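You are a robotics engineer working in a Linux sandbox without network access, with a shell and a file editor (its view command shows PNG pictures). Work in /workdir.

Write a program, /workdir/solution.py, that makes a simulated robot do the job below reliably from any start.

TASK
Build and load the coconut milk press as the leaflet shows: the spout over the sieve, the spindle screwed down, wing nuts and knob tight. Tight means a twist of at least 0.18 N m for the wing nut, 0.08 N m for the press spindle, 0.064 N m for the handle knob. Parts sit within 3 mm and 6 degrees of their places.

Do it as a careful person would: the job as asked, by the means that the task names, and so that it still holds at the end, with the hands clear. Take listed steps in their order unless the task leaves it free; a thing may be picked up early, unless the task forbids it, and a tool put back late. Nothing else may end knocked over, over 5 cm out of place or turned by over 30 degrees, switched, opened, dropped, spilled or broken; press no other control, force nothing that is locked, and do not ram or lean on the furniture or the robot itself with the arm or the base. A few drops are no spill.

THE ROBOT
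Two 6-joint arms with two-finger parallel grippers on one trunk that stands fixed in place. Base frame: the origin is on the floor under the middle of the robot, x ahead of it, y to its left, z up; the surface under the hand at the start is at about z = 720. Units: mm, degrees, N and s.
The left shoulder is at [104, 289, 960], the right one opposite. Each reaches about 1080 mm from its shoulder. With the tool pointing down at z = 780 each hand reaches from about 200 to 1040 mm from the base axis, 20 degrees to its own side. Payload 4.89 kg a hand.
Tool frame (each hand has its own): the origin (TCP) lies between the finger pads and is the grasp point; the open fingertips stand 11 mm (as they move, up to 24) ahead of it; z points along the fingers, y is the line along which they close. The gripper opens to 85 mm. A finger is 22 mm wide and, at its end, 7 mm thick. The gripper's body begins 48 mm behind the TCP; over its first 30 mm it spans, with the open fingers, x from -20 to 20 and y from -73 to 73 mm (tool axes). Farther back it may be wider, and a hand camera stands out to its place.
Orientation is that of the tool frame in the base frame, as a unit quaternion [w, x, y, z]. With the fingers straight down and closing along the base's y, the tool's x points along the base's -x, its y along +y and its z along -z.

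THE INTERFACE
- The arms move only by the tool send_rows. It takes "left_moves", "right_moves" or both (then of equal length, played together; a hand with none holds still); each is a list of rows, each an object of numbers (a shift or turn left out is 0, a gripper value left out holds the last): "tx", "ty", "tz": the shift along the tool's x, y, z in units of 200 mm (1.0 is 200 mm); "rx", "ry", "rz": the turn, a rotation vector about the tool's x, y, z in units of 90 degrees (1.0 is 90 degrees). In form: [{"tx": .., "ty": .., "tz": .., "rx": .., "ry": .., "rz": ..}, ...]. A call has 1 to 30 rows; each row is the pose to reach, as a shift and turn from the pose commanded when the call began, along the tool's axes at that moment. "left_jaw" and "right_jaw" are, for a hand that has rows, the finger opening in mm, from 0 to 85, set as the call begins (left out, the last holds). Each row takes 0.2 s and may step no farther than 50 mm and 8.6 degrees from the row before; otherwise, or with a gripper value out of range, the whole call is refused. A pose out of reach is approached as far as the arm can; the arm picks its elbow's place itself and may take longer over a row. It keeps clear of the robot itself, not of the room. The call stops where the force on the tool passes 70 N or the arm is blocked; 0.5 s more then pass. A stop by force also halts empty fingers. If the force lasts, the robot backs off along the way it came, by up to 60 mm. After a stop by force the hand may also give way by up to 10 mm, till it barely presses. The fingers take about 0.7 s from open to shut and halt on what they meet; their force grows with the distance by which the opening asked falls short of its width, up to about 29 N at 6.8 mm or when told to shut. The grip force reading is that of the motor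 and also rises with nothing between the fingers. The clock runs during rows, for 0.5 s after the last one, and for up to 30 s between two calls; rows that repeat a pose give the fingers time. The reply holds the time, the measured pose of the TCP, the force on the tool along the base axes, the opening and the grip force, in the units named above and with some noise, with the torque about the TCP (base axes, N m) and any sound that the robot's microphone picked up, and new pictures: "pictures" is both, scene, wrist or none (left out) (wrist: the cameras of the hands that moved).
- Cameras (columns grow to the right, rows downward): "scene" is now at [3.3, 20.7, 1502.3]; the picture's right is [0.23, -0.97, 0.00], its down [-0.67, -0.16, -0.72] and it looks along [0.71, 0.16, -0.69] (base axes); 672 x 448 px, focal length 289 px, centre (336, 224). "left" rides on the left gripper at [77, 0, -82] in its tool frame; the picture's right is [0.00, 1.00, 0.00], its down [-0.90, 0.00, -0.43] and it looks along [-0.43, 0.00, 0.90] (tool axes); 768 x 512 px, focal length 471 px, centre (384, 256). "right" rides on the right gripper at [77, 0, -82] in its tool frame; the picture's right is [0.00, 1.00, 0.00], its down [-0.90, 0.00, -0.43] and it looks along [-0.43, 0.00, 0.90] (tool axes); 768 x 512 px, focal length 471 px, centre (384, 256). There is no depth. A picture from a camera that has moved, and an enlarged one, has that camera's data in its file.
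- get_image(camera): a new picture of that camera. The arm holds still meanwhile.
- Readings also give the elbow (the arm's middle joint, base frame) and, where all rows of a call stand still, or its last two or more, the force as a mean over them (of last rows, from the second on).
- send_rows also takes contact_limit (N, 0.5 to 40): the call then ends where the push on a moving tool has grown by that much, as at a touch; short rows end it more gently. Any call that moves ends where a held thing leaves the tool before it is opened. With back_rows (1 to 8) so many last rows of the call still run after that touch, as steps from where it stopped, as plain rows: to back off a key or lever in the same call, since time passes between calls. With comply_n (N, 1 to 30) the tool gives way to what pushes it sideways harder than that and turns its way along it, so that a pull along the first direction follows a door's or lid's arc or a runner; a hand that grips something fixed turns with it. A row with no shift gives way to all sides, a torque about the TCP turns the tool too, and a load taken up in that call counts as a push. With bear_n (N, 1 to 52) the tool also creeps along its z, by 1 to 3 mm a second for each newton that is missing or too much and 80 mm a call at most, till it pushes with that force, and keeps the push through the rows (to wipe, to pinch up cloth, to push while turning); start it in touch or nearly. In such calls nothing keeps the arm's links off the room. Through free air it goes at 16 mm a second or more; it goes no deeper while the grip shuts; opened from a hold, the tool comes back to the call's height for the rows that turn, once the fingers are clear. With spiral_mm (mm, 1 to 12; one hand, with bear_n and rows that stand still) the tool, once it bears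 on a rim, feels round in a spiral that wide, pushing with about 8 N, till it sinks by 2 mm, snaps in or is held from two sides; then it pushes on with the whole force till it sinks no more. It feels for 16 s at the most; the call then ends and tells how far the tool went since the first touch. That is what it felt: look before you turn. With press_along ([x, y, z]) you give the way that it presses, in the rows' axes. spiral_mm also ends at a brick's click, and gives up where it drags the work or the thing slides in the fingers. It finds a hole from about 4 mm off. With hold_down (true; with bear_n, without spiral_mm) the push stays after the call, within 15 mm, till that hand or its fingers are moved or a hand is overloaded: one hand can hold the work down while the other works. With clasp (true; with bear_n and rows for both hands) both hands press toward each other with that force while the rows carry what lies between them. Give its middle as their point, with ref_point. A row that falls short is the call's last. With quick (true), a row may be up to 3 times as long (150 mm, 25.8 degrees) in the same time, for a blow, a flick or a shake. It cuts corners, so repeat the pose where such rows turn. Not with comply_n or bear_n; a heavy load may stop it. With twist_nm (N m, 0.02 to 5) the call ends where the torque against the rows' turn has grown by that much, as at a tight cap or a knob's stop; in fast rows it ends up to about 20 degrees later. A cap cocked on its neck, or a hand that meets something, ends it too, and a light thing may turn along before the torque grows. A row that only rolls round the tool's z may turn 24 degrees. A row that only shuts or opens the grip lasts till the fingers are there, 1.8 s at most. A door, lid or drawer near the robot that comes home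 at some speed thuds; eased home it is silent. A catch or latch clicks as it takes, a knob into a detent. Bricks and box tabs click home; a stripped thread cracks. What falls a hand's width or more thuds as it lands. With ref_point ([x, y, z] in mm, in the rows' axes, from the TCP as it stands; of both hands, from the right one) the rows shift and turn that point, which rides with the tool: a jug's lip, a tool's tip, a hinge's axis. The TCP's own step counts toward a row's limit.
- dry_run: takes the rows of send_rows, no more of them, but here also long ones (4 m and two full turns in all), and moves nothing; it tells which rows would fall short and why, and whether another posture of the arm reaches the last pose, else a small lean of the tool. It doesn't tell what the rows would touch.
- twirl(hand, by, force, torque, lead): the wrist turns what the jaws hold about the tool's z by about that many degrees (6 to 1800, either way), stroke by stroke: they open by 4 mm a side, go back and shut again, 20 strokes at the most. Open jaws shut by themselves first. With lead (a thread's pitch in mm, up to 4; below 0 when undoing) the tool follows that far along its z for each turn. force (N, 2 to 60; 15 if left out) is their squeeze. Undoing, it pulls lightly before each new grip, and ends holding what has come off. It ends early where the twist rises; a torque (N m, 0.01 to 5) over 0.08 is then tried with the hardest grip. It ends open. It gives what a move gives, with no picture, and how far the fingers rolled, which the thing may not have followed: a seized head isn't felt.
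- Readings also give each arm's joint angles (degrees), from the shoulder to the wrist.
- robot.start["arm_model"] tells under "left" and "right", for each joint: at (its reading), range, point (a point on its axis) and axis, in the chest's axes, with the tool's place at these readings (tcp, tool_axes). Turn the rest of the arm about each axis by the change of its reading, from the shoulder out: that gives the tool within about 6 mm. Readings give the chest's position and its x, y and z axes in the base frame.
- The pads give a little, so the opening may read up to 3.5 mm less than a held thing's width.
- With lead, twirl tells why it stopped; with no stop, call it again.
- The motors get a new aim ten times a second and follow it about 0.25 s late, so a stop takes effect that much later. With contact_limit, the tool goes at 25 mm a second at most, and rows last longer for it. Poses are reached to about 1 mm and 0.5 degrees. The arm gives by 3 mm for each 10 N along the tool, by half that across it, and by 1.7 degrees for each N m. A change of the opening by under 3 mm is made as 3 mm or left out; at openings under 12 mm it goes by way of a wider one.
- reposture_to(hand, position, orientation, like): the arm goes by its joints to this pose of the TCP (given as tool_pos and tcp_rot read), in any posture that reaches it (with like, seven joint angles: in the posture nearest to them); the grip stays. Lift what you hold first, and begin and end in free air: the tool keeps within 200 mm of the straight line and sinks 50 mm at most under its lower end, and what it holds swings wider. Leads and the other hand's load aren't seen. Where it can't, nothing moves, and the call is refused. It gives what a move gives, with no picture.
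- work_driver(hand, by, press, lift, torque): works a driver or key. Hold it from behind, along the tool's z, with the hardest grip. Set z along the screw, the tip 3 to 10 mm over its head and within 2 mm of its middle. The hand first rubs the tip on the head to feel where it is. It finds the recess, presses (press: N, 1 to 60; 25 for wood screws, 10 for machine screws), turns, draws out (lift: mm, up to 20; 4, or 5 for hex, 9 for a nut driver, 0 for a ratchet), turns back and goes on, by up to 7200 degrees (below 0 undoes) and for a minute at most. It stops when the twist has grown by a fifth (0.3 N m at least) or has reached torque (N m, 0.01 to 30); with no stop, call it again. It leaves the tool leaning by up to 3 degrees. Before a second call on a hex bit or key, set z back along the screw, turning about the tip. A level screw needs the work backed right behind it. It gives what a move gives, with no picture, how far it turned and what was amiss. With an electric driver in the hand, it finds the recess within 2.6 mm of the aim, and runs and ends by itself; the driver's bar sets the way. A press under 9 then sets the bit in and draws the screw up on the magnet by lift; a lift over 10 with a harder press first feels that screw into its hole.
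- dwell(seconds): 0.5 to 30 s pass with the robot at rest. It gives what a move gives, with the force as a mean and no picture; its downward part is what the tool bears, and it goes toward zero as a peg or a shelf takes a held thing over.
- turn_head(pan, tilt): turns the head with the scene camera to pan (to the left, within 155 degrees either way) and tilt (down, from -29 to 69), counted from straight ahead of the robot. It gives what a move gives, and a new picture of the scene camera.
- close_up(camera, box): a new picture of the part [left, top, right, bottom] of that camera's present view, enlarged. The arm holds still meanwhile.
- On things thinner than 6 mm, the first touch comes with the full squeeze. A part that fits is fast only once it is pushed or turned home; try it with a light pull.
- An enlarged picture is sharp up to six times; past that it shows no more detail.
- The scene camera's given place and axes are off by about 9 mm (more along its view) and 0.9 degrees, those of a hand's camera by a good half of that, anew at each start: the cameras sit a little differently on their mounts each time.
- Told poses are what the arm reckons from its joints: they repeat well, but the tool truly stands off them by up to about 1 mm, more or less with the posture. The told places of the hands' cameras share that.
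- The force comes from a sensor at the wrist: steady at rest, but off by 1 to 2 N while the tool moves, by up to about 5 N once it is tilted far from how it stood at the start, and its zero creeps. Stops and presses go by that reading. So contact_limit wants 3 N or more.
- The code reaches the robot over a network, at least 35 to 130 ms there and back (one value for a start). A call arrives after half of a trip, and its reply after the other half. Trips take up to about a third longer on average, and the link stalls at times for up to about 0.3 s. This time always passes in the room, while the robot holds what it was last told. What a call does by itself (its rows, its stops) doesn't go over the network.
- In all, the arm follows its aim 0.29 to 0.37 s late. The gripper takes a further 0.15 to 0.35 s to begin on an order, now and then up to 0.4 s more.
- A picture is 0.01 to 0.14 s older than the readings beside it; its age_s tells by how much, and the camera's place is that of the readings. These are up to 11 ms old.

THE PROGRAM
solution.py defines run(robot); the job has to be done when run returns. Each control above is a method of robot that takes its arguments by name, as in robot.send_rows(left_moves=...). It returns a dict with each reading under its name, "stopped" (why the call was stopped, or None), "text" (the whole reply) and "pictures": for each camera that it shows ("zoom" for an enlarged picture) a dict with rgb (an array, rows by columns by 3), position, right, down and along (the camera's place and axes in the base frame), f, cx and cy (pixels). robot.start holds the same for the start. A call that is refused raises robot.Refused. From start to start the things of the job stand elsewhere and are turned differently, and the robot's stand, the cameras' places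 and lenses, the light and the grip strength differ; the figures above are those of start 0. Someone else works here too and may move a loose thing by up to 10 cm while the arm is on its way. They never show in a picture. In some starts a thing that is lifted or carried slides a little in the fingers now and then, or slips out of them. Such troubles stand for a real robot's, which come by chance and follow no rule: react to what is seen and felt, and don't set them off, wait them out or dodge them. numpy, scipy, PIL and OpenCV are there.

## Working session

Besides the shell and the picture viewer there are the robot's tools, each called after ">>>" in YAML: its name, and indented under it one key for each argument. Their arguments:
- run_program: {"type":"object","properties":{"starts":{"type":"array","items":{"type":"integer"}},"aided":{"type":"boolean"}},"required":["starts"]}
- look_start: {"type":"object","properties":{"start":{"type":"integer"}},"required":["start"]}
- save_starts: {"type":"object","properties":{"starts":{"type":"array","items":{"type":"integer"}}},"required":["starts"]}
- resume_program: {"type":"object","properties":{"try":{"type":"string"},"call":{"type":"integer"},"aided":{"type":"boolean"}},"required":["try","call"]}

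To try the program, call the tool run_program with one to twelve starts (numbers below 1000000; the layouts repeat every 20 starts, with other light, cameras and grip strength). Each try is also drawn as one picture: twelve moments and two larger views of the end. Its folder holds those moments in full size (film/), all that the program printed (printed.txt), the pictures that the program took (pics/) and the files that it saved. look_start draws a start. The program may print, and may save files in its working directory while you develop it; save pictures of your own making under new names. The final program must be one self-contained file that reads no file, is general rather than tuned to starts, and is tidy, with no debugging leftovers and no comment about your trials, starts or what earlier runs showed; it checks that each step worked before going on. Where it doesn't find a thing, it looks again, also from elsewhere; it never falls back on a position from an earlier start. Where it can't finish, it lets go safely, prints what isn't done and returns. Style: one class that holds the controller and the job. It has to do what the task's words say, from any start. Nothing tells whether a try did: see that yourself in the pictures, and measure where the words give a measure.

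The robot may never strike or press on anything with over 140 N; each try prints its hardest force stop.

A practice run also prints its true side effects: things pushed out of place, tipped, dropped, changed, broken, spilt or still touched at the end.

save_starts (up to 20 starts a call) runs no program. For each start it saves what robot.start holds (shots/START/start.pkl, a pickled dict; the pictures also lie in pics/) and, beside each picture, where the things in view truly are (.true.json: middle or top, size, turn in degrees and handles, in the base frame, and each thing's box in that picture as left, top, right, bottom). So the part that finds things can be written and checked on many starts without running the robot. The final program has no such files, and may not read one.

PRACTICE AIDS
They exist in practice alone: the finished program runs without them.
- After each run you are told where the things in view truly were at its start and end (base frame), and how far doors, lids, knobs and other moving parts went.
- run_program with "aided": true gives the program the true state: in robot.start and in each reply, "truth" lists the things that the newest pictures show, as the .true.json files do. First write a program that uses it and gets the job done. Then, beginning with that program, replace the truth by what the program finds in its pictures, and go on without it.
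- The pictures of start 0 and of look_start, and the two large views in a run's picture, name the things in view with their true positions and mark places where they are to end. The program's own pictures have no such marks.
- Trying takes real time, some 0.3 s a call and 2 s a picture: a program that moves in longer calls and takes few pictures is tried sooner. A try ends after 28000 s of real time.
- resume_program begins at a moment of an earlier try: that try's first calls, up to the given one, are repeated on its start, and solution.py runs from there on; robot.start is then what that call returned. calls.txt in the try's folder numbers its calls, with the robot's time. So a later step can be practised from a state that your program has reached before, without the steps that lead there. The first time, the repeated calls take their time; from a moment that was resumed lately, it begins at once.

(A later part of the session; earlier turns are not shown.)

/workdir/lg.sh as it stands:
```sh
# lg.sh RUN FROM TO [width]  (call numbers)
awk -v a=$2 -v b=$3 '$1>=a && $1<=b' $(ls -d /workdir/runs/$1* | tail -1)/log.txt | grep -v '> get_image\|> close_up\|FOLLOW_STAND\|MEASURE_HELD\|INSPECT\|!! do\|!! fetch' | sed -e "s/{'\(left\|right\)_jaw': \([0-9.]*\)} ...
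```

>>> run_program:
  starts: [72,70,71,74,75,76]
  aided: true

```text
start 72: the program ran to its end; ended at 1419 s after 711 calls; force stops 0; side effects: none; picture: runs/033_start72/film.png
truly, at the start (base frame, mm): press stand middle [860.0, 3.0, 817.0], turned -97.0 degrees; catch beaker middle [698.0, 200.0, 742.0], turned -88.0 degrees; milk sieve middle [788.0, 204.0, 734.0], turned -88.0 degrees; drip pan middle [845.0, 351.0, 737.0], turned -88.0 degrees; strainer dish middle [877.0, 223.0, 733.0], turned -88.0 degrees; press cylinder middle [698.0, 365.0, 757.0], turned -88.0 degrees; coconut bundle middle [740.0, 282.0, 742.0], turned -88.0 degrees; wooden plunger middle [715.0, -211.0, 744.0], turned -95.0 degrees; cross beam middle [903.0, -301.0, 732.0], turned -95.0 degrees; turning handle middle [823.0, -352.0, 729.0], turned 60.0 degrees; wing nut middle [667.0, -294.0, 734.0], turned -143.0 degrees; wing nut middle [711.0, -411.0, 734.0], turned 17.0 degrees; press spindle middle [800.0, -208.0, 765.0], turned -95.0 degrees; handle knob middle [789.0, -253.0, 733.0], turned 160.0 degrees; teal spindle tray middle [799.0, -293.0, 733.0], turned -95.0 degrees; teal press tray middle [789.0, 289.0, 726.0], turned -88.0 degrees
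truly, at the end (base frame, mm): press stand middle [862.0, 3.0, 817.0], turned -97.0 degrees; catch beaker middle [807.0, 10.0, 752.0], turned -109.0 degrees; milk sieve middle [807.0, 11.0, 766.0], turned -109.0 degrees; drip pan middle [885.0, 1.0, 791.0], turned -97.0 degrees; strainer dish middle [901.0, -1.0, 791.0], turned -21.0 degrees; press cylinder middle [901.0, -1.0, 820.0], turned 27.0 degrees; wooden plunger middle [901.0, -1.0, 843.0], turned 153.0 degrees; cross beam middle [902.0, -2.0, 893.0], turned 83.0 degrees; turning handle middle [902.0, -2.0, 928.0], turned -149.0 degrees; wing nut middle [912.0, 86.0, 911.0], turned -150.0 degrees; press spindle middle [902.0, -2.0, 904.0], turned 150.0 degrees; handle knob middle [902.0, -2.0, 943.0], turned -13.0 degrees
The press is built and loaded.

start 70: the program ran to its end; ended at 978 s after 538 calls; force stops 0; side effects: none; picture: runs/033_start70/film.png
truly, at the start (base frame, mm): press stand middle [776.0, 42.0, 817.0], turned -6.0 degrees; catch beaker middle [698.0, 323.0, 742.0], turned -102.0 degrees; milk sieve middle [786.0, 304.0, 734.0], turned -102.0 degrees; drip pan middle [877.0, 433.0, 737.0], turned -102.0 degrees; strainer dish middle [877.0, 300.0, 733.0], turned -102.0 degrees; press cylinder middle [739.0, 483.0, 757.0], turned -102.0 degrees; coconut bundle middle [758.0, 392.0, 742.0], turned -102.0 degrees; wooden plunger middle [727.0, -159.0, 744.0], turned -91.0 degrees; cross beam middle [920.0, -238.0, 732.0], turned -91.0 degrees; turning handle middle [731.0, -305.0, 729.0], turned 87.0 degrees; wing nut middle [806.0, -205.0, 734.0], turned 108.0 degrees; wing nut middle [785.0, -279.0, 734.0], turned -56.0 degrees; press spindle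 middle [812.0, -151.0, 765.0], turned -91.0 degrees; handle knob middle [823.0, -393.0, 729.0], turned 3.0 degrees; teal press tray middle [808.0, 387.0, 726.0], turned -102.0 degrees; teal spindle tray middle [815.0, -236.0, 733.0], turned -91.0 degrees
truly, at the end (base frame, mm): press stand middle [776.0, 43.0, 817.0], turned -6.0 degrees; catch beaker middle [769.0, -13.0, 752.0], turned 177.0 degrees; milk sieve middle [769.0, -13.0, 766.0], turned 133.0 degrees; drip pan middle [779.0, 65.0, 791.0], turned -7.0 degrees; strainer dish middle [781.0, 82.0, 791.0], turned -135.0 degrees; press cylinder middle [780.0, 82.0, 820.0], turned -138.0 degrees; wooden plunger middle [780.0, 81.0, 843.0], turned -83.0 degrees; cross beam middle [779.0, 82.0, 893.0], turned 174.0 degrees; turning handle middle [779.0, 82.0, 928.0], turned 117.0 degrees; wing nut middle [867.0, 73.0, 911.0], turned 46.0 degrees; wing nut middle [693.0, 92.0, 911.0], turned -4.0 degrees; press spindle middle [779.0, 82.0, 904.0], turned -63.0 degrees; handle knob middle [779.0, 82.0, 943.0], turned 122.0 degrees
milk sieve: it is not where it was seen
strainer dish: it slipped out of the fingers
The press is built and loaded.

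start 71: the program ran to its end; ended at 1046 s after 552 calls; force stops 0; side effects: none; picture: runs/033_start71/film.png
truly, at the start (base frame, mm): press stand middle [720.0, -5.0, 817.0], turned -96.0 degrees; catch beaker middle [591.0, 261.0, 742.0], turned -103.0 degrees; milk sieve middle [679.0, 240.0, 734.0], turned -103.0 degrees; drip pan middle [806.0, 382.0, 738.0], turned 74.0 degrees; strainer dish middle [770.0, 234.0, 733.0], turned -103.0 degrees; press cylinder middle [636.0, 420.0, 757.0], turned -103.0 degrees; coconut bundle middle [653.0, 329.0, 742.0], turned -103.0 degrees; wooden plunger middle [617.0, -218.0, 744.0], turned -88.0 degrees; cross beam middle [815.0, -285.0, 732.0], turned -88.0 degrees; turning handle middle [758.0, -348.0, 729.0], turned -76.0 degrees; wing nut middle [710.0, -254.0, 734.0], turned 0.0 degrees; wing nut middle [580.0, -462.0, 730.0], turned -93.0 degrees; press spindle middle [701.0, -205.0, 765.0], turned -88.0 degrees; handle knob middle [620.0, -363.0, 733.0], turned -131.0 degrees; teal press tray middle [703.0, 322.0, 726.0], turned -103.0 degrees; teal spindle tray middle [710.0, -289.0, 733.0], turned -88.0 degrees
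truly, at the end (base frame, mm): press stand middle [720.0, -4.0, 817.0], turned -96.0 degrees; catch beaker middle [665.0, 2.0, 752.0], turned -124.0 degrees; milk sieve middle [665.0, 1.0, 766.0], turned -124.0 degrees; drip pan middle [743.0, -7.0, 791.0], turned -97.0 degrees; strainer dish middle [760.0, -9.0, 791.0], turned -139.0 degrees; press cylinder middle [760.0, -9.0, 820.0], turned -154.0 degrees; coconut bundle middle [760.0, -8.0, 805.0], turned -138.0 degrees; wooden plunger middle [760.0, -9.0, 843.0], turned -64.0 degrees; cross beam middle [761.0, -9.0, 893.0], turned 84.0 degrees; turning handle middle [760.0, -9.0, 928.0], turned 0.0 degrees; wing nut middle [769.0, 79.0, 911.0], turned 1.0 degrees; wing nut middle [750.0, -96.0, 911.0], turned -19.0 degrees; press spindle middle [761.0, -9.0, 904.0], turned -61.0 degrees; handle knob middle [761.0, -9.0, 943.0], turned -96.0 degrees
The press is built and loaded.

start 74: the program ran to its end; ended at 958 s after 535 calls; force stops 0; side effects: none; picture: runs/033_start74/film.png
truly, at the start (base frame, mm): press stand middle [777.0, -78.0, 817.0], turned 179.0 degrees; catch beaker middle [592.0, 220.0, 742.0], turned -106.0 degrees; milk sieve middle [679.0, 195.0, 734.0], turned -106.0 degrees; drip pan middle [779.0, 317.0, 737.0], turned -106.0 degrees; strainer dish middle [775.0, 194.0, 733.0], turned -27.0 degrees; press cylinder middle [644.0, 376.0, 757.0], turned -106.0 degrees; coconut bundle middle [657.0, 284.0, 742.0], turned -106.0 degrees; wooden plunger middle [590.0, -267.0, 744.0], turned -88.0 degrees; cross beam middle [788.0, -337.0, 732.0], turned -88.0 degrees; turning handle middle [699.0, -325.0, 729.0], turned -11.0 degrees; wing nut middle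 [698.0, -397.0, 734.0], turned 73.0 degrees; wing nut middle [689.0, -452.0, 734.0], turned -48.0 degrees; press spindle middle [675.0, -255.0, 765.0], turned -88.0 degrees; handle knob middle [573.0, -509.0, 729.0], turned -161.0 degrees; teal press tray middle [707.0, 275.0, 726.0], turned -106.0 degrees; teal spindle tray middle [683.0, -340.0, 733.0], turned -88.0 degrees
truly, at the end (base frame, mm): press stand middle [777.0, -77.0, 817.0], turned 179.0 degrees; catch beaker middle [779.0, -22.0, 752.0], turned 178.0 degrees; milk sieve middle [779.0, -21.0, 766.0], turned -167.0 degrees; drip pan middle [777.0, -101.0, 791.0], turned 179.0 degrees; strainer dish middle [777.0, -118.0, 791.0], turned -58.0 degrees; press cylinder middle [777.0, -119.0, 820.0], turned -152.0 degrees; coconut bundle middle [777.0, -120.0, 805.0], turned -137.0 degrees; wooden plunger middle [777.0, -118.0, 843.0], turned -74.0 degrees; cross beam middle [777.0, -117.0, 893.0], turned -1.0 degrees; turning handle middle [777.0, -117.0, 928.0], turned -16.0 degrees; wing nut middle [688.0, -115.0, 911.0], turned -11.0 degrees; wing nut middle [864.0, -119.0, 911.0], turned 77.0 degrees; press spindle middle [777.0, -117.0, 904.0], turned -76.0 degrees; handle knob middle [777.0, -117.0, 943.0], turned -52.0 degrees; ladle middle [417.0, 875.0, 802.0], turned -11.0 degrees; teal spindle tray middle [683.0, -340.0, 733.0], turned -88.0 degrees
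The press is built and loaded.

start 75: the program ran to its end; ended at 1063 s after 557 calls; force stops 0; side effects: none; picture: runs/033_start75/film.png
truly, at the start (base frame, mm): press stand middle [687.0, -20.0, 817.0], turned -91.0 degrees; catch beaker middle [530.0, 234.0, 742.0], turned -98.0 degrees; milk sieve middle [619.0, 222.0, 734.0], turned -98.0 degrees; drip pan middle [697.0, 363.0, 737.0], turned -9.0 degrees; strainer dish middle [711.0, 224.0, 733.0], turned -98.0 degrees; press cylinder middle [560.0, 397.0, 757.0], turned -98.0 degrees; coconut bundle middle [586.0, 307.0, 742.0], turned -98.0 degrees; wooden plunger middle [558.0, -224.0, 744.0], turned -91.0 degrees; cross beam middle [752.0, -302.0, 732.0], turned -91.0 degrees; turning handle middle [689.0, -270.0, 729.0], turned 85.0 degrees; wing nut middle [630.0, -293.0, 734.0], turned -163.0 degrees; wing nut middle [515.0, -342.0, 735.0], turned 166.0 degrees; press spindle middle [643.0, -215.0, 765.0], turned -91.0 degrees; handle knob middle [613.0, -398.0, 733.0], turned 117.0 degrees; teal spindle tray middle [647.0, -300.0, 733.0], turned -91.0 degrees; teal press tray middle [636.0, 306.0, 726.0], turned -98.0 degrees
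truly, at the end (base frame, mm): press stand middle [687.0, -20.0, 817.0], turned -91.0 degrees; catch beaker middle [632.0, -19.0, 752.0], turned -114.0 degrees; milk sieve middle [632.0, -19.0, 766.0], turned -114.0 degrees; drip pan middle [711.0, -22.0, 791.0], turned -92.0 degrees; strainer dish middle [728.0, -22.0, 791.0], turned -130.0 degrees; press cylinder middle [729.0, -22.0, 820.0], turned -145.0 degrees; coconut bundle middle [729.0, -22.0, 805.0], turned -130.0 degrees; wooden plunger middle [729.0, -23.0, 843.0], turned -76.0 degrees; cross beam middle [728.0, -21.0, 893.0], turned 88.0 degrees; turning handle middle [728.0, -21.0, 928.0], turned 48.0 degrees; press spindle middle [728.0, -21.0, 904.0], turned -73.0 degrees; handle knob middle [728.0, -21.0, 943.0], turned -161.0 degrees; teal press tray middle [636.0, 306.0, 726.0], turned -98.0 degrees
The press is built and loaded.

start 76: the program ran to its end; ended at 1044 s after 559 calls; force stops 0; side effects: none; picture: runs/033_start76/film.png
truly, at the start (base frame, mm): press stand middle [824.0, -58.0, 817.0], turned -91.0 degrees; catch beaker middle [656.0, 182.0, 742.0], turned -99.0 degrees; milk sieve middle [745.0, 168.0, 734.0], turned -99.0 degrees; drip pan middle [829.0, 301.0, 737.0], turned -99.0 degrees; strainer dish middle [848.0, 146.0, 733.0], turned 41.0 degrees; press cylinder middle [688.0, 344.0, 757.0], turned -99.0 degrees; coconut bundle middle [713.0, 254.0, 742.0], turned -99.0 degrees; wooden plunger middle [647.0, -270.0, 744.0], turned -86.0 degrees; cross beam middle [847.0, -333.0, 732.0], turned -86.0 degrees; turning handle middle [795.0, -349.0, 729.0], turned -78.0 degrees; wing nut middle [665.0, -359.0, 734.0], turned 86.0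 degrees; wing nut middle [703.0, -447.0, 734.0], turned 123.0 degrees; press spindle middle [731.0, -255.0, 765.0], turned -86.0 degrees; handle knob middle [622.0, -369.0, 733.0], turned 163.0 degrees; teal press tray middle [763.0, 251.0, 726.0], turned -99.0 degrees; teal spindle tray middle [742.0, -339.0, 733.0], turned -86.0 degrees
truly, at the end (base frame, mm): press stand middle [824.0, -58.0, 817.0], turned -91.0 degrees; catch beaker middle [768.0, -57.0, 752.0], turned -100.0 degrees; milk sieve middle [768.0, -57.0, 766.0], turned -100.0 degrees; drip pan middle [847.0, -59.0, 791.0], turned -91.0 degrees; strainer dish middle [863.0, -59.0, 791.0], turned 130.0 degrees; press cylinder middle [863.0, -60.0, 820.0], turned 20.0 degrees; wooden plunger middle [864.0, -59.0, 843.0], turned -73.0 degrees; cross beam middle [863.0, -59.0, 893.0], turned 89.0 degrees; turning handle middle [863.0, -59.0, 928.0], turned -12.0 degrees; wing nut middle [866.0, 29.0, 911.0], turned -115.0 degrees; press spindle middle [863.0, -59.0, 904.0], turned -73.0 degrees; handle knob middle [863.0, -59.0, 943.0], turned -177.0 degrees; ladle middle [467.0, 875.0, 802.0], turned -11.0 degrees
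The press is built and loaded.
```

```bash
cd /workdir; n=$(grep -n "slipped" runs/033_start70/log.txt | head -1 | awk '{print $2}'); bash lg.sh 033_start70 $((n-6)) $((n+8)) 230; bash lg.sh 031_start72 1087 1094
```

```text
 92 164.8 > l 8 jaw85.0 [876.9 300.5 789.7] j7=-1 w=85.1 F[0.3 0.3 -0.5] T[-0.04 0.04 -0.01] 
 93 164.8 measure strainer dish exp (876.7 300.6 724.0 y-0.0) got (877.2 300.6 724.0 y-0.0) sup 0.80 TRUE (877.0 300.0 724.0 y-102.0)
 94 166.2 > l 2 [877.3 300.9 762.3] j7=-1 w=85.1 F[0.2 0.6 -1.0] T[-0.09 0.04 -0.02] 
 95 168.2 > l 7 cl4 [877.4 300.2 748.4] j7=-1 w=85.1 F[0.3 -0.3 -0.5] T[0.04 0.03 -0.01] 
 96 169.5 > l 1 jaw74.0 [877.4 300.2 748.5] j7=-1 w=80.4 F[0.2 -0.2 -0.3] T[0.02 0.04 -0.02] 
 97 171.6 > l 6 cl9 [877.0 300.1 776.8] j7=-1 w=80.4 F[0.3 0.3 -1.1] T[-0.02 0.06 -0.02] 
 97 171.6 PUT_IN left strainer dish
 98 173.0 > l 10 [853.7 247.1 844.4] j7=-6 w=73.9 F[-0.1 -0.3 -0.6] T[0.04 0.00 -0.01] STOP row 5 (left hand): the held thing left the tool; the commanded p
 98 173.0 !! put_in it slipped out of the fingers
 98 173.0 CLEAR_HANDS
 99 175.5 > l 9 cl9 [853.7 246.3 884.8] j7=-6 w=73.9 F[0.0 0.2 -0.7] T[-0.01 0.00 -0.03] 
 99 175.5 DO strainer dish
 99 175.5 FETCH strainer dish
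 99 175.5 SURVEY left
 100 177.4 > l 6 jaw85.0 [766.1 381.3 1030.1] j7=-0 w=84.7 F[0.6 -0.1 0.1] T[0.03 0.07 -0.02] 
 101 177.4 loose bundle (758.5 392.2 724.0 y-0.0) cylinder (739.1 483.2 724.0 y-0.0) dish (875.7 297.4 724.0 y-0.0) tray (807.8 386.3 720.0 y77.7)
 101 177.4 PICK_UP strainer dish
 102 181.0 > l 8 jaw85.0 [876.2 297.2 790.3] j7=-0 w=84.7 F[-0.3 0.3 -0.4] T[-0.04 -0.04 -0.02] 
 103 181.0 measure strainer dish exp (875.7 297.4 724.0 y-0.0) got (876.5 297.1 724.0 y-0.0) sup 0.83 TRUE (876.0 297.0 724.0 y-100.0)
 104 182.4 > l 2 [876.6 297.4 761.9] j7=-1 w=84.7 F[-0.1 0.1 0.1] T[-0.02 0.00 -0.01] 
 105 184.3 > l 6 cl4 [877.0 297.4 749.6] j7=-1 w=84.7 F[0.4 0.5 0.1] T[-0.07 0.07 0.00] 
 106 186.4 > l 1 jaw74.0 [877.0 297.4 749.7] j7=-1 w=80.0 F[0.4 0.5 0.1] T[-0.07 0.08 -0.02] 
1087 1944.6 measure turning handle exp (828.8 -351.1 724.0 y81.6) got (828.8 -350.4 724.0 y80.7) sup 0.79 TRUE (828.0 -352.0 724.0 y81.0)
1088 1946.6 > r 2 [829.5 -347.9 768.0] j7=-77 w=38.0 F[0.0 0.0 0.5] T[0.00 0.01 0.00] 
1089 1948.8 > r 7 cl4 [829.7 -348.1 752.2] j7=-77 w=38.0 F[-0.4 0.4 0.6] T[-0.05 -0.06 0.03] 
1090 1950.4 > r 1 jaw0.0 [829.7 -348.0 752.3] j7=-77 w=28.3 F[-0.5 0.5 0.7] T[-0.08 -0.09 0.04] 
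1091 1952.0 > r 6 cl9 [829.5 -348.1 776.7] j7=-77 w=0.0 F[-0.5 0.3 0.0] T[-0.05 -0.07 0.00] STOP row 6 (right hand): the held thing left the tool; the commanded 
1091 1952.0 !! pick_up it slipped out of the fingers
1091 1952.0 CLEAR_HANDS
1092 1954.5 > r 9 cl9 [829.5 -348.2 817.0] j7=-77 w=0.0 F[-0.3 0.3 -0.8] T[-0.10 -0.02 0.03] 
1092 1954.5 PARK left
1093 1955.7 > l 2 jaw85.0 [559.6 560.1 1080.0] j7=-31 w=85.3 F[-1.0 0.4 0.2] T[-0.07 -0.16 0.00] 
1093 1955.7 PARK right
1094 1959.1 > r 13 jaw85.0 [560.5 -559.9 1080.4] j7=-30 w=85.3 F[-0.2 0.1 0.2] T[-0.04 -0.03 -0.02] 
1094 1959.1 END cpu 97
```

View /workdir/runs/033_start70/film.png

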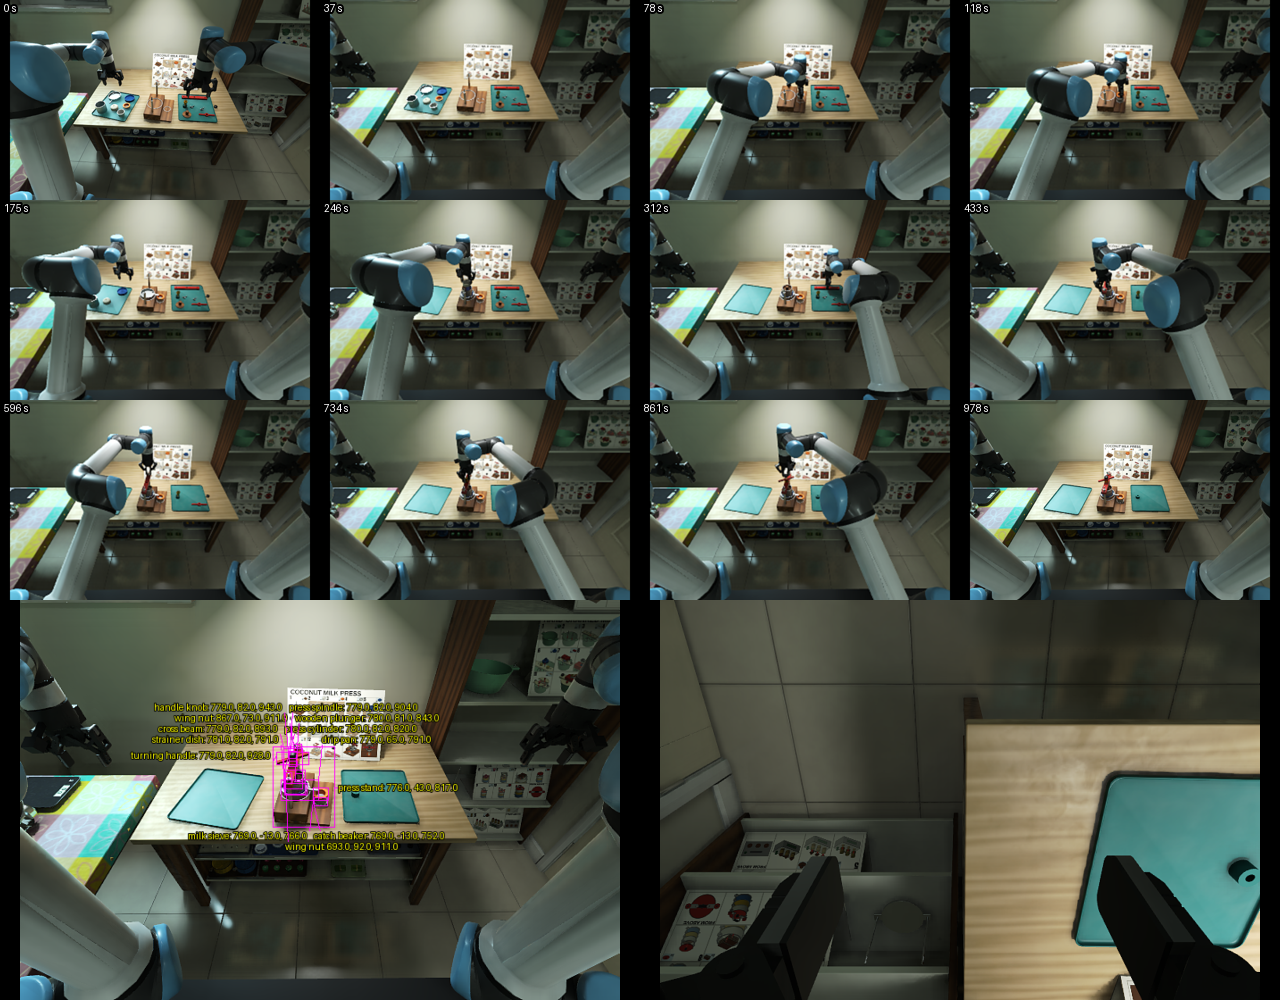

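>>> run_program:
  starts: [77,79,80,81,82,83,84,85,86,87,88,89]
  aided: true

```text
start 77: the program ran to its end; ended at 1012 s after 562 calls; force stops 0; side effects: none; picture: runs/034_start77/film.png
truly, at the start (base frame, mm): press stand middle [852.0, -4.0, 817.0], turned 81.0 degrees; catch beaker middle [689.0, 220.0, 742.0], turned -96.0 degrees; milk sieve middle [778.0, 211.0, 734.0], turned -96.0 degrees; drip pan middle [855.0, 349.0, 737.0], turned -96.0 degrees; strainer dish middle [870.0, 217.0, 733.0], turned -96.0 degrees; press cylinder middle [712.0, 383.0, 757.0], turned -96.0 degrees; coconut bundle middle [741.0, 295.0, 742.0], turned -96.0 degrees; wooden plunger middle [721.0, -236.0, 744.0], turned -89.0 degrees; cross beam middle [918.0, -308.0, 732.0], turned -89.0 degrees; turning handle middle [834.0, -308.0, 729.0], turned 92.0 degrees; wing nut middle [712.0, -423.0, 734.0], turned -99.0 degrees; wing nut middle [782.0, -297.0, 734.0], turned -98.0 degrees; press spindle middle [806.0, -225.0, 765.0], turned -89.0 degrees; handle knob middle [863.0, -419.0, 733.0], turned -148.0 degrees; teal spindle tray middle [813.0, -309.0, 733.0], turned -89.0 degrees; teal press tray middle [792.0, 295.0, 726.0], turned -96.0 degrees
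truly, at the end (base frame, mm): press stand middle [851.0, -4.0, 817.0], turned 81.0 degrees; milk sieve middle [906.0, -13.0, 766.0], turned 90.0 degrees; drip pan middle [828.0, 0.0, 791.0], turned 81.0 degrees; strainer dish middle [812.0, 2.0, 791.0], turned -132.0 degrees; press cylinder middle [812.0, 2.0, 820.0], turned -150.0 degrees; wooden plunger middle [813.0, 3.0, 843.0], turned -68.0 degrees; cross beam middle [811.0, 2.0, 893.0], turned 81.0 degrees; turning handle middle [811.0, 2.0, 928.0], turned 171.0 degrees; wing nut middle [826.0, 89.0, 911.0], turned 40.0 degrees; press spindle middle [811.0, 2.0, 904.0], turned -69.0 degrees; handle knob middle [811.0, 2.0, 943.0], turned -46.0 degrees
strainer dish: it is not where it was seen
The press is built and loaded.

start 79: the program ran to its end; ended at 985 s after 518 calls; force stops 0; side effects: none; picture: runs/034_start79/film.png
truly, at the start (base frame, mm): press stand middle [706.0, -8.0, 817.0], turned 1.0 degrees; catch beaker middle [623.0, 183.0, 742.0], turned -84.0 degrees; milk sieve middle [712.0, 193.0, 734.0], turned -84.0 degrees; drip pan middle [760.0, 343.0, 737.0], turned -84.0 degrees; strainer dish middle [800.0, 217.0, 733.0], turned -84.0 degrees; press cylinder middle [612.0, 348.0, 757.0], turned -84.0 degrees; coconut bundle middle [659.0, 267.0, 742.0], turned -84.0 degrees; wooden plunger middle [607.0, -210.0, 744.0], turned -92.0 degrees; cross beam middle [799.0, -293.0, 732.0], turned -92.0 degrees; turning handle middle [733.0, -363.0, 729.0], turned 72.0 degrees; wing nut middle [648.0, -288.0, 734.0], turned 131.0 degrees; wing nut middle [640.0, -458.0, 730.0], turned 8.0 degrees; press spindle middle [693.0, -203.0, 765.0], turned -92.0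 degrees; handle knob middle [638.0, -405.0, 733.0], turned -21.0 degrees; teal spindle tray middle [694.0, -288.0, 733.0], turned -92.0 degrees; teal press tray middle [708.0, 278.0, 726.0], turned -84.0 degrees
truly, at the end (base frame, mm): press stand middle [706.0, -7.0, 817.0], turned 0.0 degrees; catch beaker middle [708.0, -64.0, 752.0], turned -144.0 degrees; milk sieve middle [708.0, -64.0, 766.0], turned -144.0 degrees; drip pan middle [706.0, 16.0, 791.0], turned 0.0 degrees; strainer dish middle [706.0, 33.0, 791.0], turned -113.0 degrees; press cylinder middle [707.0, 32.0, 820.0], turned -98.0 degrees; coconut bundle middle [707.0, 32.0, 805.0], turned -98.0 degrees; wooden plunger middle [707.0, 33.0, 843.0], turned -79.0 degrees; cross beam middle [705.0, 33.0, 893.0], turned -180.0 degrees; turning handle middle [705.0, 34.0, 928.0], turned 45.0 degrees; wing nut middle [618.0, 32.0, 911.0], turned 3.0 degrees; press spindle middle [705.0, 33.0, 904.0], turned -75.0 degrees; handle knob middle [705.0, 33.0, 943.0], turned 111.0 degrees
plunger: it is not where it was seen
The press is built and loaded.

start 80: the program ran to its end; ended at 1135 s after 616 calls; force stops 0; side effects: none; picture: runs/034_start80/film.png
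truly, at the start (base frame, mm): press stand middle [790.0, 154.0, 817.0], turned -176.0 degrees; catch beaker middle [698.0, 368.0, 742.0], turned -76.0 degrees; milk sieve middle [785.0, 389.0, 734.0], turned -76.0 degrees; drip pan middle [811.0, 545.0, 737.0], turned -76.0 degrees; strainer dish middle [869.0, 426.0, 733.0], turned -76.0 degrees; press cylinder middle [665.0, 530.0, 757.0], turned -76.0 degrees; coconut bundle middle [722.0, 456.0, 742.0], turned -76.0 degrees; wooden plunger middle [652.0, -54.0, 744.0], turned -86.0 degrees; cross beam middle [851.0, -117.0, 732.0], turned -86.0 degrees; turning handle middle [789.0, -166.0, 729.0], turned -86.0 degrees; wing nut middle [738.0, -245.0, 734.0], turned -155.0 degrees; wing nut middle [669.0, -153.0, 734.0], turned -156.0 degrees; press spindle middle [736.0, -39.0, 765.0], turned -86.0 degrees; handle knob middle [626.0, -219.0, 733.0], turned 118.0 degrees; teal spindle tray middle [746.0, -123.0, 733.0], turned -86.0 degrees; teal press tray middle [769.0, 473.0, 726.0], turned -76.0 degrees
truly, at the end (base frame, mm): press stand middle [790.0, 154.0, 817.0], turned -176.0 degrees; catch beaker middle [787.0, 209.0, 752.0], turned -147.0 degrees; milk sieve middle [787.0, 209.0, 766.0], turned -162.0 degrees; drip pan middle [792.0, 130.0, 791.0], turned -176.0 degrees; strainer dish middle [794.0, 112.0, 791.0], turned -118.0 degrees; press cylinder middle [794.0, 112.0, 820.0], turned -117.0 degrees; wooden plunger middle [795.0, 112.0, 843.0], turned -64.0 degrees; cross beam middle [793.0, 114.0, 893.0], turned -176.0 degrees; turning handle middle [792.0, 114.0, 928.0], turned -11.0 degrees; wing nut middle [881.0, 119.0, 911.0], turned 22.0 degrees; press spindle middle [793.0,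 114.0, 904.0], turned 169.0 degrees; handle knob middle [793.0, 114.0, 943.0], turned 159.0 degrees; teal press tray middle [769.0, 473.0, 726.0], turned -76.0 degrees
plunger: it slipped out of the fingers
handle knob: no hand can get at it
handle knob: no hand can get at it
The press is built and loaded.

start 81: the program ran to its end; ended at 1097 s after 603 calls; force stops 0; side effects: none; picture: runs/034_start81/film.png
truly, at the start (base frame, mm): press stand middle [757.0, 40.0, 817.0], turned 164.0 degrees; catch beaker middle [695.0, 280.0, 742.0], turned -99.0 degrees; milk sieve middle [784.0, 266.0, 734.0], turned -99.0 degrees; drip pan middle [917.0, 381.0, 738.0], turned 85.0 degrees; strainer dish middle [875.0, 268.0, 733.0], turned -99.0 degrees; press cylinder middle [726.0, 442.0, 757.0], turned -99.0 degrees; coconut bundle middle [751.0, 352.0, 742.0], turned -99.0 degrees; wooden plunger middle [708.0, -171.0, 744.0], turned -90.0 degrees; cross beam middle [903.0, -246.0, 732.0], turned -90.0 degrees; turning handle middle [794.0, -317.0, 729.0], turned -151.0 degrees; wing nut middle [731.0, -233.0, 734.0], turned 10.0 degrees; wing nut middle [690.0, -410.0, 730.0], turned 54.0 degrees; press spindle middle [793.0, -161.0, 765.0], turned -90.0 degrees; handle knob middle [853.0, -195.0, 733.0], turned -31.0 degrees; teal spindle tray middle [798.0, -246.0, 733.0], turned -90.0 degrees; teal press tray middle [801.0, 350.0, 726.0], turned -99.0 degrees
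truly, at the end (base frame, mm): press stand middle [757.0, 40.0, 817.0], turned 164.0 degrees; catch beaker middle [773.0, 94.0, 752.0], turned -53.0 degrees; milk sieve middle [772.0, 94.0, 766.0], turned -42.0 degrees; drip pan middle [750.0, 17.0, 791.0], turned 164.0 degrees; strainer dish middle [746.0, 1.0, 791.0], turned -145.0 degrees; press cylinder middle [745.0, 0.0, 820.0], turned -130.0 degrees; coconut bundle middle [745.0, 1.0, 805.0], turned -117.0 degrees; wooden plunger middle [746.0, 0.0, 843.0], turned -76.0 degrees; cross beam middle [746.0, 2.0, 893.0], turned 164.0 degrees; turning handle middle [746.0, 2.0, 928.0], turned -136.0 degrees; wing nut middle [830.0, -23.0, 911.0], turned -12.0 degrees; wing nut middle [661.0, 25.0, 911.0], turned -177.0 degrees; press spindle middle [746.0, 2.0, 904.0], turned -76.0 degrees; handle knob middle [746.0, 2.0, 943.0], turned 1.0 degrees
catch beaker: the fingers met something on the way down
milk sieve: it lies badly in the fingers
coconut bundle: it does not sit right
The press is built and loaded.

start 82: the program ran to its end; ended at 218 s after 85 calls; force stops 0; side effects: none; picture: runs/034_start82/film.png
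truly, at the start (base frame, mm): press stand middle [802.0, 144.0, 817.0], turned -93.0 degrees; catch beaker middle [670.0, 363.0, 742.0], turned -95.0 degrees; milk sieve middle [760.0, 354.0, 734.0], turned -95.0 degrees; drip pan middle [836.0, 493.0, 737.0], turned -95.0 degrees; strainer dish middle [851.0, 361.0, 733.0], turned -95.0 degrees; press cylinder middle [692.0, 526.0, 757.0], turned -95.0 degrees; coconut bundle middle [722.0, 438.0, 742.0], turned -95.0 degrees; wooden plunger middle [658.0, -71.0, 744.0], turned -90.0 degrees; cross beam middle [868.0, -163.0, 732.0], turned -91.0 degrees; turning handle middle [788.0, -191.0, 729.0], turned -90.0 degrees; wing nut middle [725.0, -140.0, 734.0], turned -74.0 degrees; wing nut middle [614.0, -206.0, 734.0], turned -104.0 degrees; press spindle middle [743.0, -61.0, 765.0], turned -90.0 degrees; handle knob middle [739.0, -248.0, 733.0], turned -37.0 degrees; teal press tray middle [773.0, 438.0, 726.0], turned -95.0 degrees; teal spindle tray middle [748.0, -146.0, 733.0], turned -90.0 degrees
truly, at the end (base frame, mm): press stand middle [802.0, 144.0, 817.0], turned -93.0 degrees; catch beaker middle [690.0, 277.0, 745.0], turned -116.0 degrees; milk sieve middle [760.0, 354.0, 734.0], turned -95.0 degrees; drip pan middle [836.0, 493.0, 737.0], turned -95.0 degrees; strainer dish middle [851.0, 361.0, 733.0], turned -95.0 degrees; press cylinder middle [692.0, 526.0, 757.0], turned -95.0 degrees; coconut bundle middle [722.0, 438.0, 742.0], turned -95.0 degrees; wooden plunger middle [658.0, -71.0, 744.0], turned -90.0 degrees; cross beam middle [868.0, -163.0, 732.0], turned -91.0 degrees; turning handle middle [788.0, -191.0, 729.0], turned -90.0 degrees; wing nut middle [725.0, -140.0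, 734.0], turned -74.0 degrees; wing nut middle [614.0, -206.0, 734.0], turned -104.0 degrees; press spindle middle [743.0, -61.0, 765.0], turned -90.0 degrees; handle knob middle [739.0, -248.0, 733.0], turned -37.0 degrees; teal press tray middle [773.0, 438.0, 726.0], turned -95.0 degrees
catch beaker: it slipped out of the fingers
catch beaker: it is not where it was seen
catch beaker: it is not to be seen
catch beaker: it is not where it was seen
catch beaker: it is not to be seen
catch beaker: it is not where it was seen
Not done: catch beaker, milk sieve, drip pan, strainer dish, press cylinder, coconut bundle, plunger, cross beam, first wing nut, second wing nut, press spindle, turning handle, handle knob

start 83: the program ran to its end; ended at 1120 s after 584 calls; force stops 0; side effects: none; picture: runs/034_start83/film.png
truly, at the start (base frame, mm): press stand middle [730.0, 40.0, 817.0], turned 177.0 degrees; catch beaker middle [685.0, 305.0, 742.0], turned -100.0 degrees; milk sieve middle [774.0, 289.0, 734.0], turned -100.0 degrees; drip pan middle [887.0, 425.0, 737.0], turned -51.0 degrees; strainer dish middle [865.0, 288.0, 733.0], turned -100.0 degrees; press cylinder middle [721.0, 466.0, 757.0], turned -100.0 degrees; coconut bundle middle [743.0, 376.0, 742.0], turned -100.0 degrees; wooden plunger middle [658.0, -171.0, 744.0], turned -90.0 degrees; cross beam middle [853.0, -246.0, 732.0], turned -90.0 degrees; turning handle middle [788.0, -291.0, 729.0], turned -90.0 degrees; wing nut middle [670.0, -298.0, 734.0], turned -58.0 degrees; wing nut middle [635.0, -359.0, 734.0], turned 101.0 degrees; press spindle middle [743.0, -161.0, 765.0], turned -90.0 degrees; handle knob middle [710.0, -402.0, 729.0], turned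 -161.0 degrees; teal spindle tray middle [748.0, -246.0, 733.0], turned -90.0 degrees; teal press tray middle [794.0, 372.0, 726.0], turned -100.0 degrees
truly, at the end (base frame, mm): press stand middle [730.0, 40.0, 817.0], turned 177.0 degrees; catch beaker middle [734.0, 97.0, 752.0], turned -179.0 degrees; milk sieve middle [734.0, 96.0, 766.0], turned -180.0 degrees; drip pan middle [729.0, 17.0, 791.0], turned 177.0 degrees; strainer dish middle [728.0, 0.0, 791.0], turned -133.0 degrees; press cylinder middle [728.0, 0.0, 820.0], turned -134.0 degrees; coconut bundle middle [728.0, 1.0, 805.0], turned -135.0 degrees; wooden plunger middle [729.0, 0.0, 843.0], turned -79.0 degrees; cross beam middle [728.0, 1.0, 893.0], turned 176.0 degrees; turning handle middle [728.0, 0.0, 928.0], turned 47.0 degrees; wing nut middle [816.0, -5.0, 911.0], turned 1.0 degrees; wing nut middle [640.0, 6.0, 911.0], turned -180.0 degrees; press spindle middle [728.0, 1.0, 904.0], turned -73.0 degrees; handle knob middle [728.0, 1.0, 943.0], turned -37.0 degrees
coconut bundle: it does not sit right
first wing nut: it is not where it was seen
The press is built and loaded.

start 84: the program ran to its end; ended at 1098 s after 568 calls; force stops 0; side effects: none; picture: runs/034_start84/film.png
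truly, at the start (base frame, mm): press stand middle [759.0, -62.0, 817.0], turned 11.0 degrees; catch beaker middle [685.0, 216.0, 742.0], turned -106.0 degrees; milk sieve middle [772.0, 191.0, 734.0], turned -106.0 degrees; drip pan middle [872.0, 313.0, 737.0], turned -106.0 degrees; strainer dish middle [862.0, 181.0, 733.0], turned -106.0 degrees; press cylinder middle [737.0, 373.0, 757.0], turned -106.0 degrees; coconut bundle middle [750.0, 280.0, 742.0], turned -106.0 degrees; wooden plunger middle [708.0, -271.0, 744.0], turned -90.0 degrees; cross beam middle [903.0, -346.0, 732.0], turned -90.0 degrees; turning handle middle [758.0, -511.0, 725.0], turned -179.0 degrees; wing nut middle [719.0, -384.0, 734.0], turned 158.0 degrees; wing nut middle [780.0, -309.0, 734.0], turned 179.0 degrees; press spindle middle [793.0, -261.0, 765.0], turned -90.0 degrees; handle knob middle [780.0, -441.0, 733.0], turned -153.0 degrees; teal spindle tray middle [798.0, -346.0, 733.0], turned -90.0 degrees
truly, at the end (base frame, mm): press stand middle [759.0, -61.0, 817.0], turned 11.0 degrees; catch beaker middle [770.0, -116.0, 752.0], turned -20.0 degrees; milk sieve middle [770.0, -115.0, 766.0], turned -19.0 degrees; drip pan middle [756.0, -38.0, 791.0], turned 12.0 degrees; strainer dish middle [752.0, -21.0, 791.0], turned -124.0 degrees; press cylinder middle [752.0, -22.0, 820.0], turned -125.0 degrees; coconut bundle middle [752.0, -21.0, 805.0], turned -124.0 degrees; wooden plunger middle [752.0, -22.0, 843.0], turned -64.0 degrees; cross beam middle [751.0, -21.0, 893.0], turned 11.0 degrees; turning handle middle [750.0, -21.0, 928.0], turned 176.0 degrees; wing nut middle [838.0, -5.0, 911.0], turned -180.0 degrees; press spindle middle [751.0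, -21.0, 904.0], turned -64.0 degrees; handle knob middle [751.0, -21.0, 943.0], turned -104.0 degrees; ladle middle [517.0, 875.0, 802.0], turned -11.0 degrees
first wing nut: the fingers did not close on it
second wing nut: the fingers did not close on it
The press is built and loaded.

start 85: the program ran to its end; ended at 713 s after 369 calls; force stops 0; side effects: none; picture: runs/034_start85/film.png
truly, at the start (base frame, mm): press stand middle [826.0, 147.0, 817.0], turned 165.0 degrees; catch beaker middle [667.0, 382.0, 742.0], turned -85.0 degrees; milk sieve middle [757.0, 390.0, 734.0], turned -85.0 degrees; drip pan middle [807.0, 540.0, 737.0], turned -85.0 degrees; strainer dish middle [845.0, 413.0, 733.0], turned -85.0 degrees; press cylinder middle [660.0, 547.0, 757.0], turned -85.0 degrees; coconut bundle middle [705.0, 465.0, 742.0], turned -85.0 degrees; wooden plunger middle [658.0, -71.0, 744.0], turned -90.0 degrees; cross beam middle [853.0, -146.0, 732.0], turned -90.0 degrees; turning handle middle [762.0, -250.0, 729.0], turned -2.0 degrees; wing nut middle [681.0, -171.0, 734.0], turned -73.0 degrees; wing nut middle [787.0, -92.0, 734.0], turned -64.0 degrees; press spindle middle [743.0, -61.0, 765.0], turned -90.0 degrees; handle knob middle [727.0, -308.0, 729.0], turned -142.0 degrees; teal press tray middle [754.0, 475.0, 726.0], turned -85.0 degrees; teal spindle tray middle [748.0, -146.0, 733.0], turned -90.0 degrees
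truly, at the end (base frame, mm): press stand middle [827.0, 147.0, 817.0], turned 165.0 degrees; catch beaker middle [841.0, 201.0, 752.0], turned -40.0 degrees; milk sieve middle [841.0, 202.0, 766.0], turned -29.0 degrees; drip pan middle [822.0, 125.0, 791.0], turned 165.0 degrees; strainer dish middle [817.0, 108.0, 791.0], turned -85.0 degrees; press cylinder middle [817.0, 108.0, 820.0], turned -130.0 degrees; wooden plunger middle [817.0, 109.0, 843.0], turned 154.0 degrees; cross beam middle [816.0, 108.0, 893.0], turned -15.0 degrees; turning handle middle [762.0, -250.0, 729.0], turned -2.0 degrees; wing nut middle [901.0, 85.0, 911.0], turned -159.0 degrees; wing nut middle [787.0, -92.0, 734.0], turned -64.0 degrees; press spindle middle [743.0, -61.0, 765.0], turned -90.0 degrees; handle knob middle [727.0, -308.0, 729.0], turned -142.0 degrees; teal press tray middle [754.0, 475.0, 726.0], turned -85.0 degrees
milk sieve: it is not where it was seen
first wing nut: the fingers did not close on it
first wing nut: the fingers did not close on it
first wing nut: the fingers did not close on it
first wing nut: the fingers did not close on it
first wing nut: the fingers did not close on it
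first wing nut: the fingers did not close on it
Not done: first wing nut, second wing nut, press spindle, turning handle, handle knob

start 86: the program ran to its end; ended at 1107 s after 584 calls; force stops 0; side effects: none; picture: runs/034_start86/film.png
truly, at the start (base frame, mm): press stand middle [748.0, -22.0, 817.0], turned -176.0 degrees; catch beaker middle [618.0, 232.0, 742.0], turned -101.0 degrees; milk sieve middle [706.0, 215.0, 734.0], turned -101.0 degrees; drip pan middle [796.0, 344.0, 737.0], turned -101.0 degrees; strainer dish middle [797.0, 212.0, 733.0], turned -101.0 degrees; press cylinder middle [657.0, 393.0, 757.0], turned -101.0 degrees; coconut bundle middle [677.0, 302.0, 742.0], turned -101.0 degrees; wooden plunger middle [614.0, -218.0, 744.0], turned -89.0 degrees; cross beam middle [810.0, -291.0, 732.0], turned -89.0 degrees; turning handle middle [724.0, -390.0, 729.0], turned 168.0 degrees; wing nut middle [576.0, -450.0, 730.0], turned 35.0 degrees; wing nut middle [669.0, -293.0, 734.0], turned -89.0 degrees; press spindle middle [699.0, -207.0, 765.0], turned -89.0 degrees; handle knob middle [628.0, -384.0, 733.0], turned -93.0 degrees; teal press tray middle [727.0, 297.0, 726.0], turned -101.0 degrees; teal spindle tray middle [705.0, -292.0, 733.0], turned -89.0 degrees
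truly, at the end (base frame, mm): press stand middle [748.0, -22.0, 817.0], turned -176.0 degrees; catch beaker middle [745.0, 34.0, 752.0], turned -172.0 degrees; milk sieve middle [744.0, 34.0, 766.0], turned -172.0 degrees; drip pan middle [751.0, -46.0, 791.0], turned -176.0 degrees; strainer dish middle [752.0, -63.0, 791.0], turned -127.0 degrees; press cylinder middle [752.0, -63.0, 820.0], turned -143.0 degrees; coconut bundle middle [752.0, -64.0, 805.0], turned -126.0 degrees; wooden plunger middle [752.0, -63.0, 843.0], turned -64.0 degrees; cross beam middle [751.0, -62.0, 893.0], turned 4.0 degrees; turning handle middle [751.0, -62.0, 928.0], turned 175.0 degrees; wing nut middle [839.0, -56.0, 911.0], turned -6.0 degrees; press spindle middle [751.0, -62.0, 904.0], turned -65.0 degrees; handle knob middle [751.0, -62.0, 943.0], turned -54.0 degrees
plunger: the fingers did not close on it
The press is built and loaded.

start 87: the program ran to its end; ended at 1065 s after 586 calls; force stops 0; side effects: none; picture: runs/034_start87/film.png
truly, at the start (base frame, mm): press stand middle [718.0, 54.0, 817.0], turned 168.0 degrees; catch beaker middle [609.0, 270.0, 742.0], turned -86.0 degrees; milk sieve middle [699.0, 276.0, 734.0], turned -86.0 degrees; drip pan middle [752.0, 425.0, 737.0], turned -86.0 degrees; strainer dish middle [788.0, 297.0, 733.0], turned -86.0 degrees; press cylinder middle [605.0, 435.0, 757.0], turned -86.0 degrees; coconut bundle middle [648.0, 353.0, 742.0], turned -86.0 degrees; wooden plunger middle [629.0, -160.0, 744.0], turned -105.0 degrees; cross beam middle [798.0, -281.0, 732.0], turned -105.0 degrees; turning handle middle [730.0, -271.0, 729.0], turned -128.0 degrees; wing nut middle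 [647.0, -224.0, 734.0], turned 0.0 degrees; wing nut middle [697.0, -383.0, 734.0], turned 173.0 degrees; press spindle middle [713.0, -171.0, 765.0], turned -105.0 degrees; handle knob middle [570.0, -218.0, 733.0], turned -115.0 degrees; teal spindle tray middle [697.0, -255.0, 733.0], turned -105.0 degrees; teal press tray middle [698.0, 361.0, 726.0], turned -86.0 degrees
truly, at the end (base frame, mm): press stand middle [718.0, 54.0, 817.0], turned 168.0 degrees; catch beaker middle [731.0, 108.0, 752.0], turned -111.0 degrees; milk sieve middle [731.0, 108.0, 766.0], turned -173.0 degrees; drip pan middle [713.0, 31.0, 791.0], turned 168.0 degrees; strainer dish middle [709.0, 14.0, 791.0], turned -128.0 degrees; press cylinder middle [710.0, 14.0, 820.0], turned -128.0 degrees; coconut bundle middle [710.0, 14.0, 805.0], turned -112.0 degrees; wooden plunger middle [709.0, 14.0, 843.0], turned -102.0 degrees; cross beam middle [710.0, 14.0, 893.0], turned 168.0 degrees; turning handle middle [710.0, 14.0, 928.0], turned -160.0 degrees; wing nut middle [624.0, 33.0, 911.0], turned 4.0 degrees; wing nut middle [796.0, -4.0, 911.0], turned 171.0 degrees; press spindle middle [710.0, 14.0, 904.0], turned -101.0 degrees; handle knob middle [710.0, 14.0, 943.0], turned -78.0 degrees; teal press tray middle [698.0, 361.0, 726.0], turned -86.0 degrees
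catch beaker: it is not where it was seen
coconut bundle: it does not sit right
The press is built and loaded.

start 88: the program ran to its end; ended at 506 s after 173 calls; force stops 0; side effects: none; picture: runs/034_start88/film.png
truly, at the start (base frame, mm): press stand middle [832.0, -57.0, 817.0], turned -81.0 degrees; catch beaker middle [707.0, 220.0, 742.0], turned -107.0 degrees; milk sieve middle [794.0, 194.0, 734.0], turned -107.0 degrees; drip pan middle [896.0, 315.0, 737.0], turned -107.0 degrees; strainer dish middle [884.0, 182.0, 733.0], turned -107.0 degrees; press cylinder middle [761.0, 376.0, 757.0], turned -107.0 degrees; coconut bundle middle [773.0, 283.0, 742.0], turned -107.0 degrees; wooden plunger middle [693.0, -277.0, 744.0], turned -88.0 degrees; cross beam middle [890.0, -346.0, 732.0], turned -88.0 degrees; turning handle middle [767.0, -438.0, 729.0], turned 148.0 degrees; wing nut middle [663.0, -396.0, 734.0], turned 3.0 degrees; wing nut middle [741.0, -346.0, 734.0], turned -173.0 degrees; press spindle middle [777.0, -265.0, 765.0], turned -88.0 degrees; handle knob middle [693.0, -342.0, 733.0], turned 178.0 degrees; teal press tray middle [823.0, 274.0, 726.0], turned -107.0 degrees; teal spindle tray middle [785.0, -349.0, 733.0], turned -88.0 degrees
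truly, at the end (base frame, mm): press stand middle [832.0, -57.0, 817.0], turned -81.0 degrees; catch beaker middle [777.0, -67.0, 752.0], turned -112.0 degrees; milk sieve middle [777.0, -67.0, 766.0], turned -111.0 degrees; drip pan middle [896.0, 315.0, 737.0], turned -107.0 degrees; strainer dish middle [884.0, 182.0, 733.0], turned -107.0 degrees; press cylinder middle [761.0, 376.0, 757.0], turned -107.0 degrees; coconut bundle middle [773.0, 283.0, 742.0], turned -107.0 degrees; wooden plunger middle [693.0, -277.0, 744.0], turned -88.0 degrees; cross beam middle [890.0, -346.0, 732.0], turned -88.0 degrees; turning handle middle [767.0, -438.0, 729.0], turned 148.0 degrees; wing nut middle [663.0, -396.0, 734.0], turned 3.0 degrees; wing nut middle [741.0, -346.0, 734.0], turned -173.0 degrees; press spindle middle [777.0, -265.0, 765.0], turned -88.0 degrees; handle knob middle [693.0, -342.0, 733.0], turned 178.0 degrees; ladle middle [517.0, 875.0, 802.0], turned -11.0 degrees
truly, parts that move: kitchen scale tare button slides from 0 (shut) to 2 (open) mm: -0 at the start, -0 to -0 on the way, -0 at the end
drip pan: it is not to be seen
drip pan: it is not where it was seen
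drip pan: it is not to be seen
drip pan: it is not to be seen
drip pan: it is not to be seen
drip pan: it is not to be seen
Not done: drip pan, strainer dish, press cylinder, coconut bundle, plunger, cross beam, first wing nut, second wing nut, press spindle, turning handle, handle knob

start 89: the program ran to its end; ended at 1368 s after 757 calls; force stops 0; side effects: none; picture: runs/034_start89/film.png
truly, at the start (base frame, mm): press stand middle [832.0, 3.0, 817.0], turned -88.0 degrees; catch beaker middle [716.0, 241.0, 742.0], turned -99.0 degrees; milk sieve middle [805.0, 226.0, 734.0], turned -99.0 degrees; drip pan middle [896.0, 358.0, 737.0], turned 178.0 degrees; strainer dish middle [896.0, 226.0, 733.0], turned -99.0 degrees; press cylinder middle [750.0, 402.0, 757.0], turned -99.0 degrees; coconut bundle middle [774.0, 312.0, 742.0], turned -99.0 degrees; wooden plunger middle [716.0, -210.0, 744.0], turned -88.0 degrees; cross beam middle [914.0, -278.0, 732.0], turned -88.0 degrees; turning handle middle [825.0, -377.0, 729.0], turned -179.0 degrees; wing nut middle [823.0, -290.0, 734.0], turned 10.0 degrees; wing nut middle [683.0, -298.0, 734.0], turned -51.0 degrees; press spindle middle [801.0, -197.0, 765.0], turned -88.0 degrees; handle knob middle [673.0, -461.0, 729.0], turned -47.0 degrees; teal press tray middle [824.0, 309.0, 726.0], turned -99.0 degrees; teal spindle tray middle [809.0, -282.0, 733.0], turned -88.0 degrees
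truly, at the end (base frame, mm): press stand middle [832.0, 3.0, 817.0], turned -88.0 degrees; catch beaker middle [777.0, 0.0, 752.0], turned -113.0 degrees; milk sieve middle [777.0, 0.0, 766.0], turned -113.0 degrees; drip pan middle [856.0, 5.0, 791.0], turned -87.0 degrees; strainer dish middle [872.0, 7.0, 791.0], turned -142.0 degrees; press cylinder middle [872.0, 6.0, 820.0], turned -9.0 degrees; wooden plunger middle [872.0, 6.0, 843.0], turned 173.0 degrees; cross beam middle [872.0, 6.0, 893.0], turned -87.0 degrees; turning handle middle [872.0, 6.0, 928.0], turned -161.0 degrees; wing nut middle [868.0, 93.0, 911.0], turned -156.0 degrees; press spindle middle [872.0, 6.0, 904.0], turned 139.0 degrees; handle knob middle [872.0, 6.0, 943.0], turned -98.0 degrees
The press is built and loaded.
```

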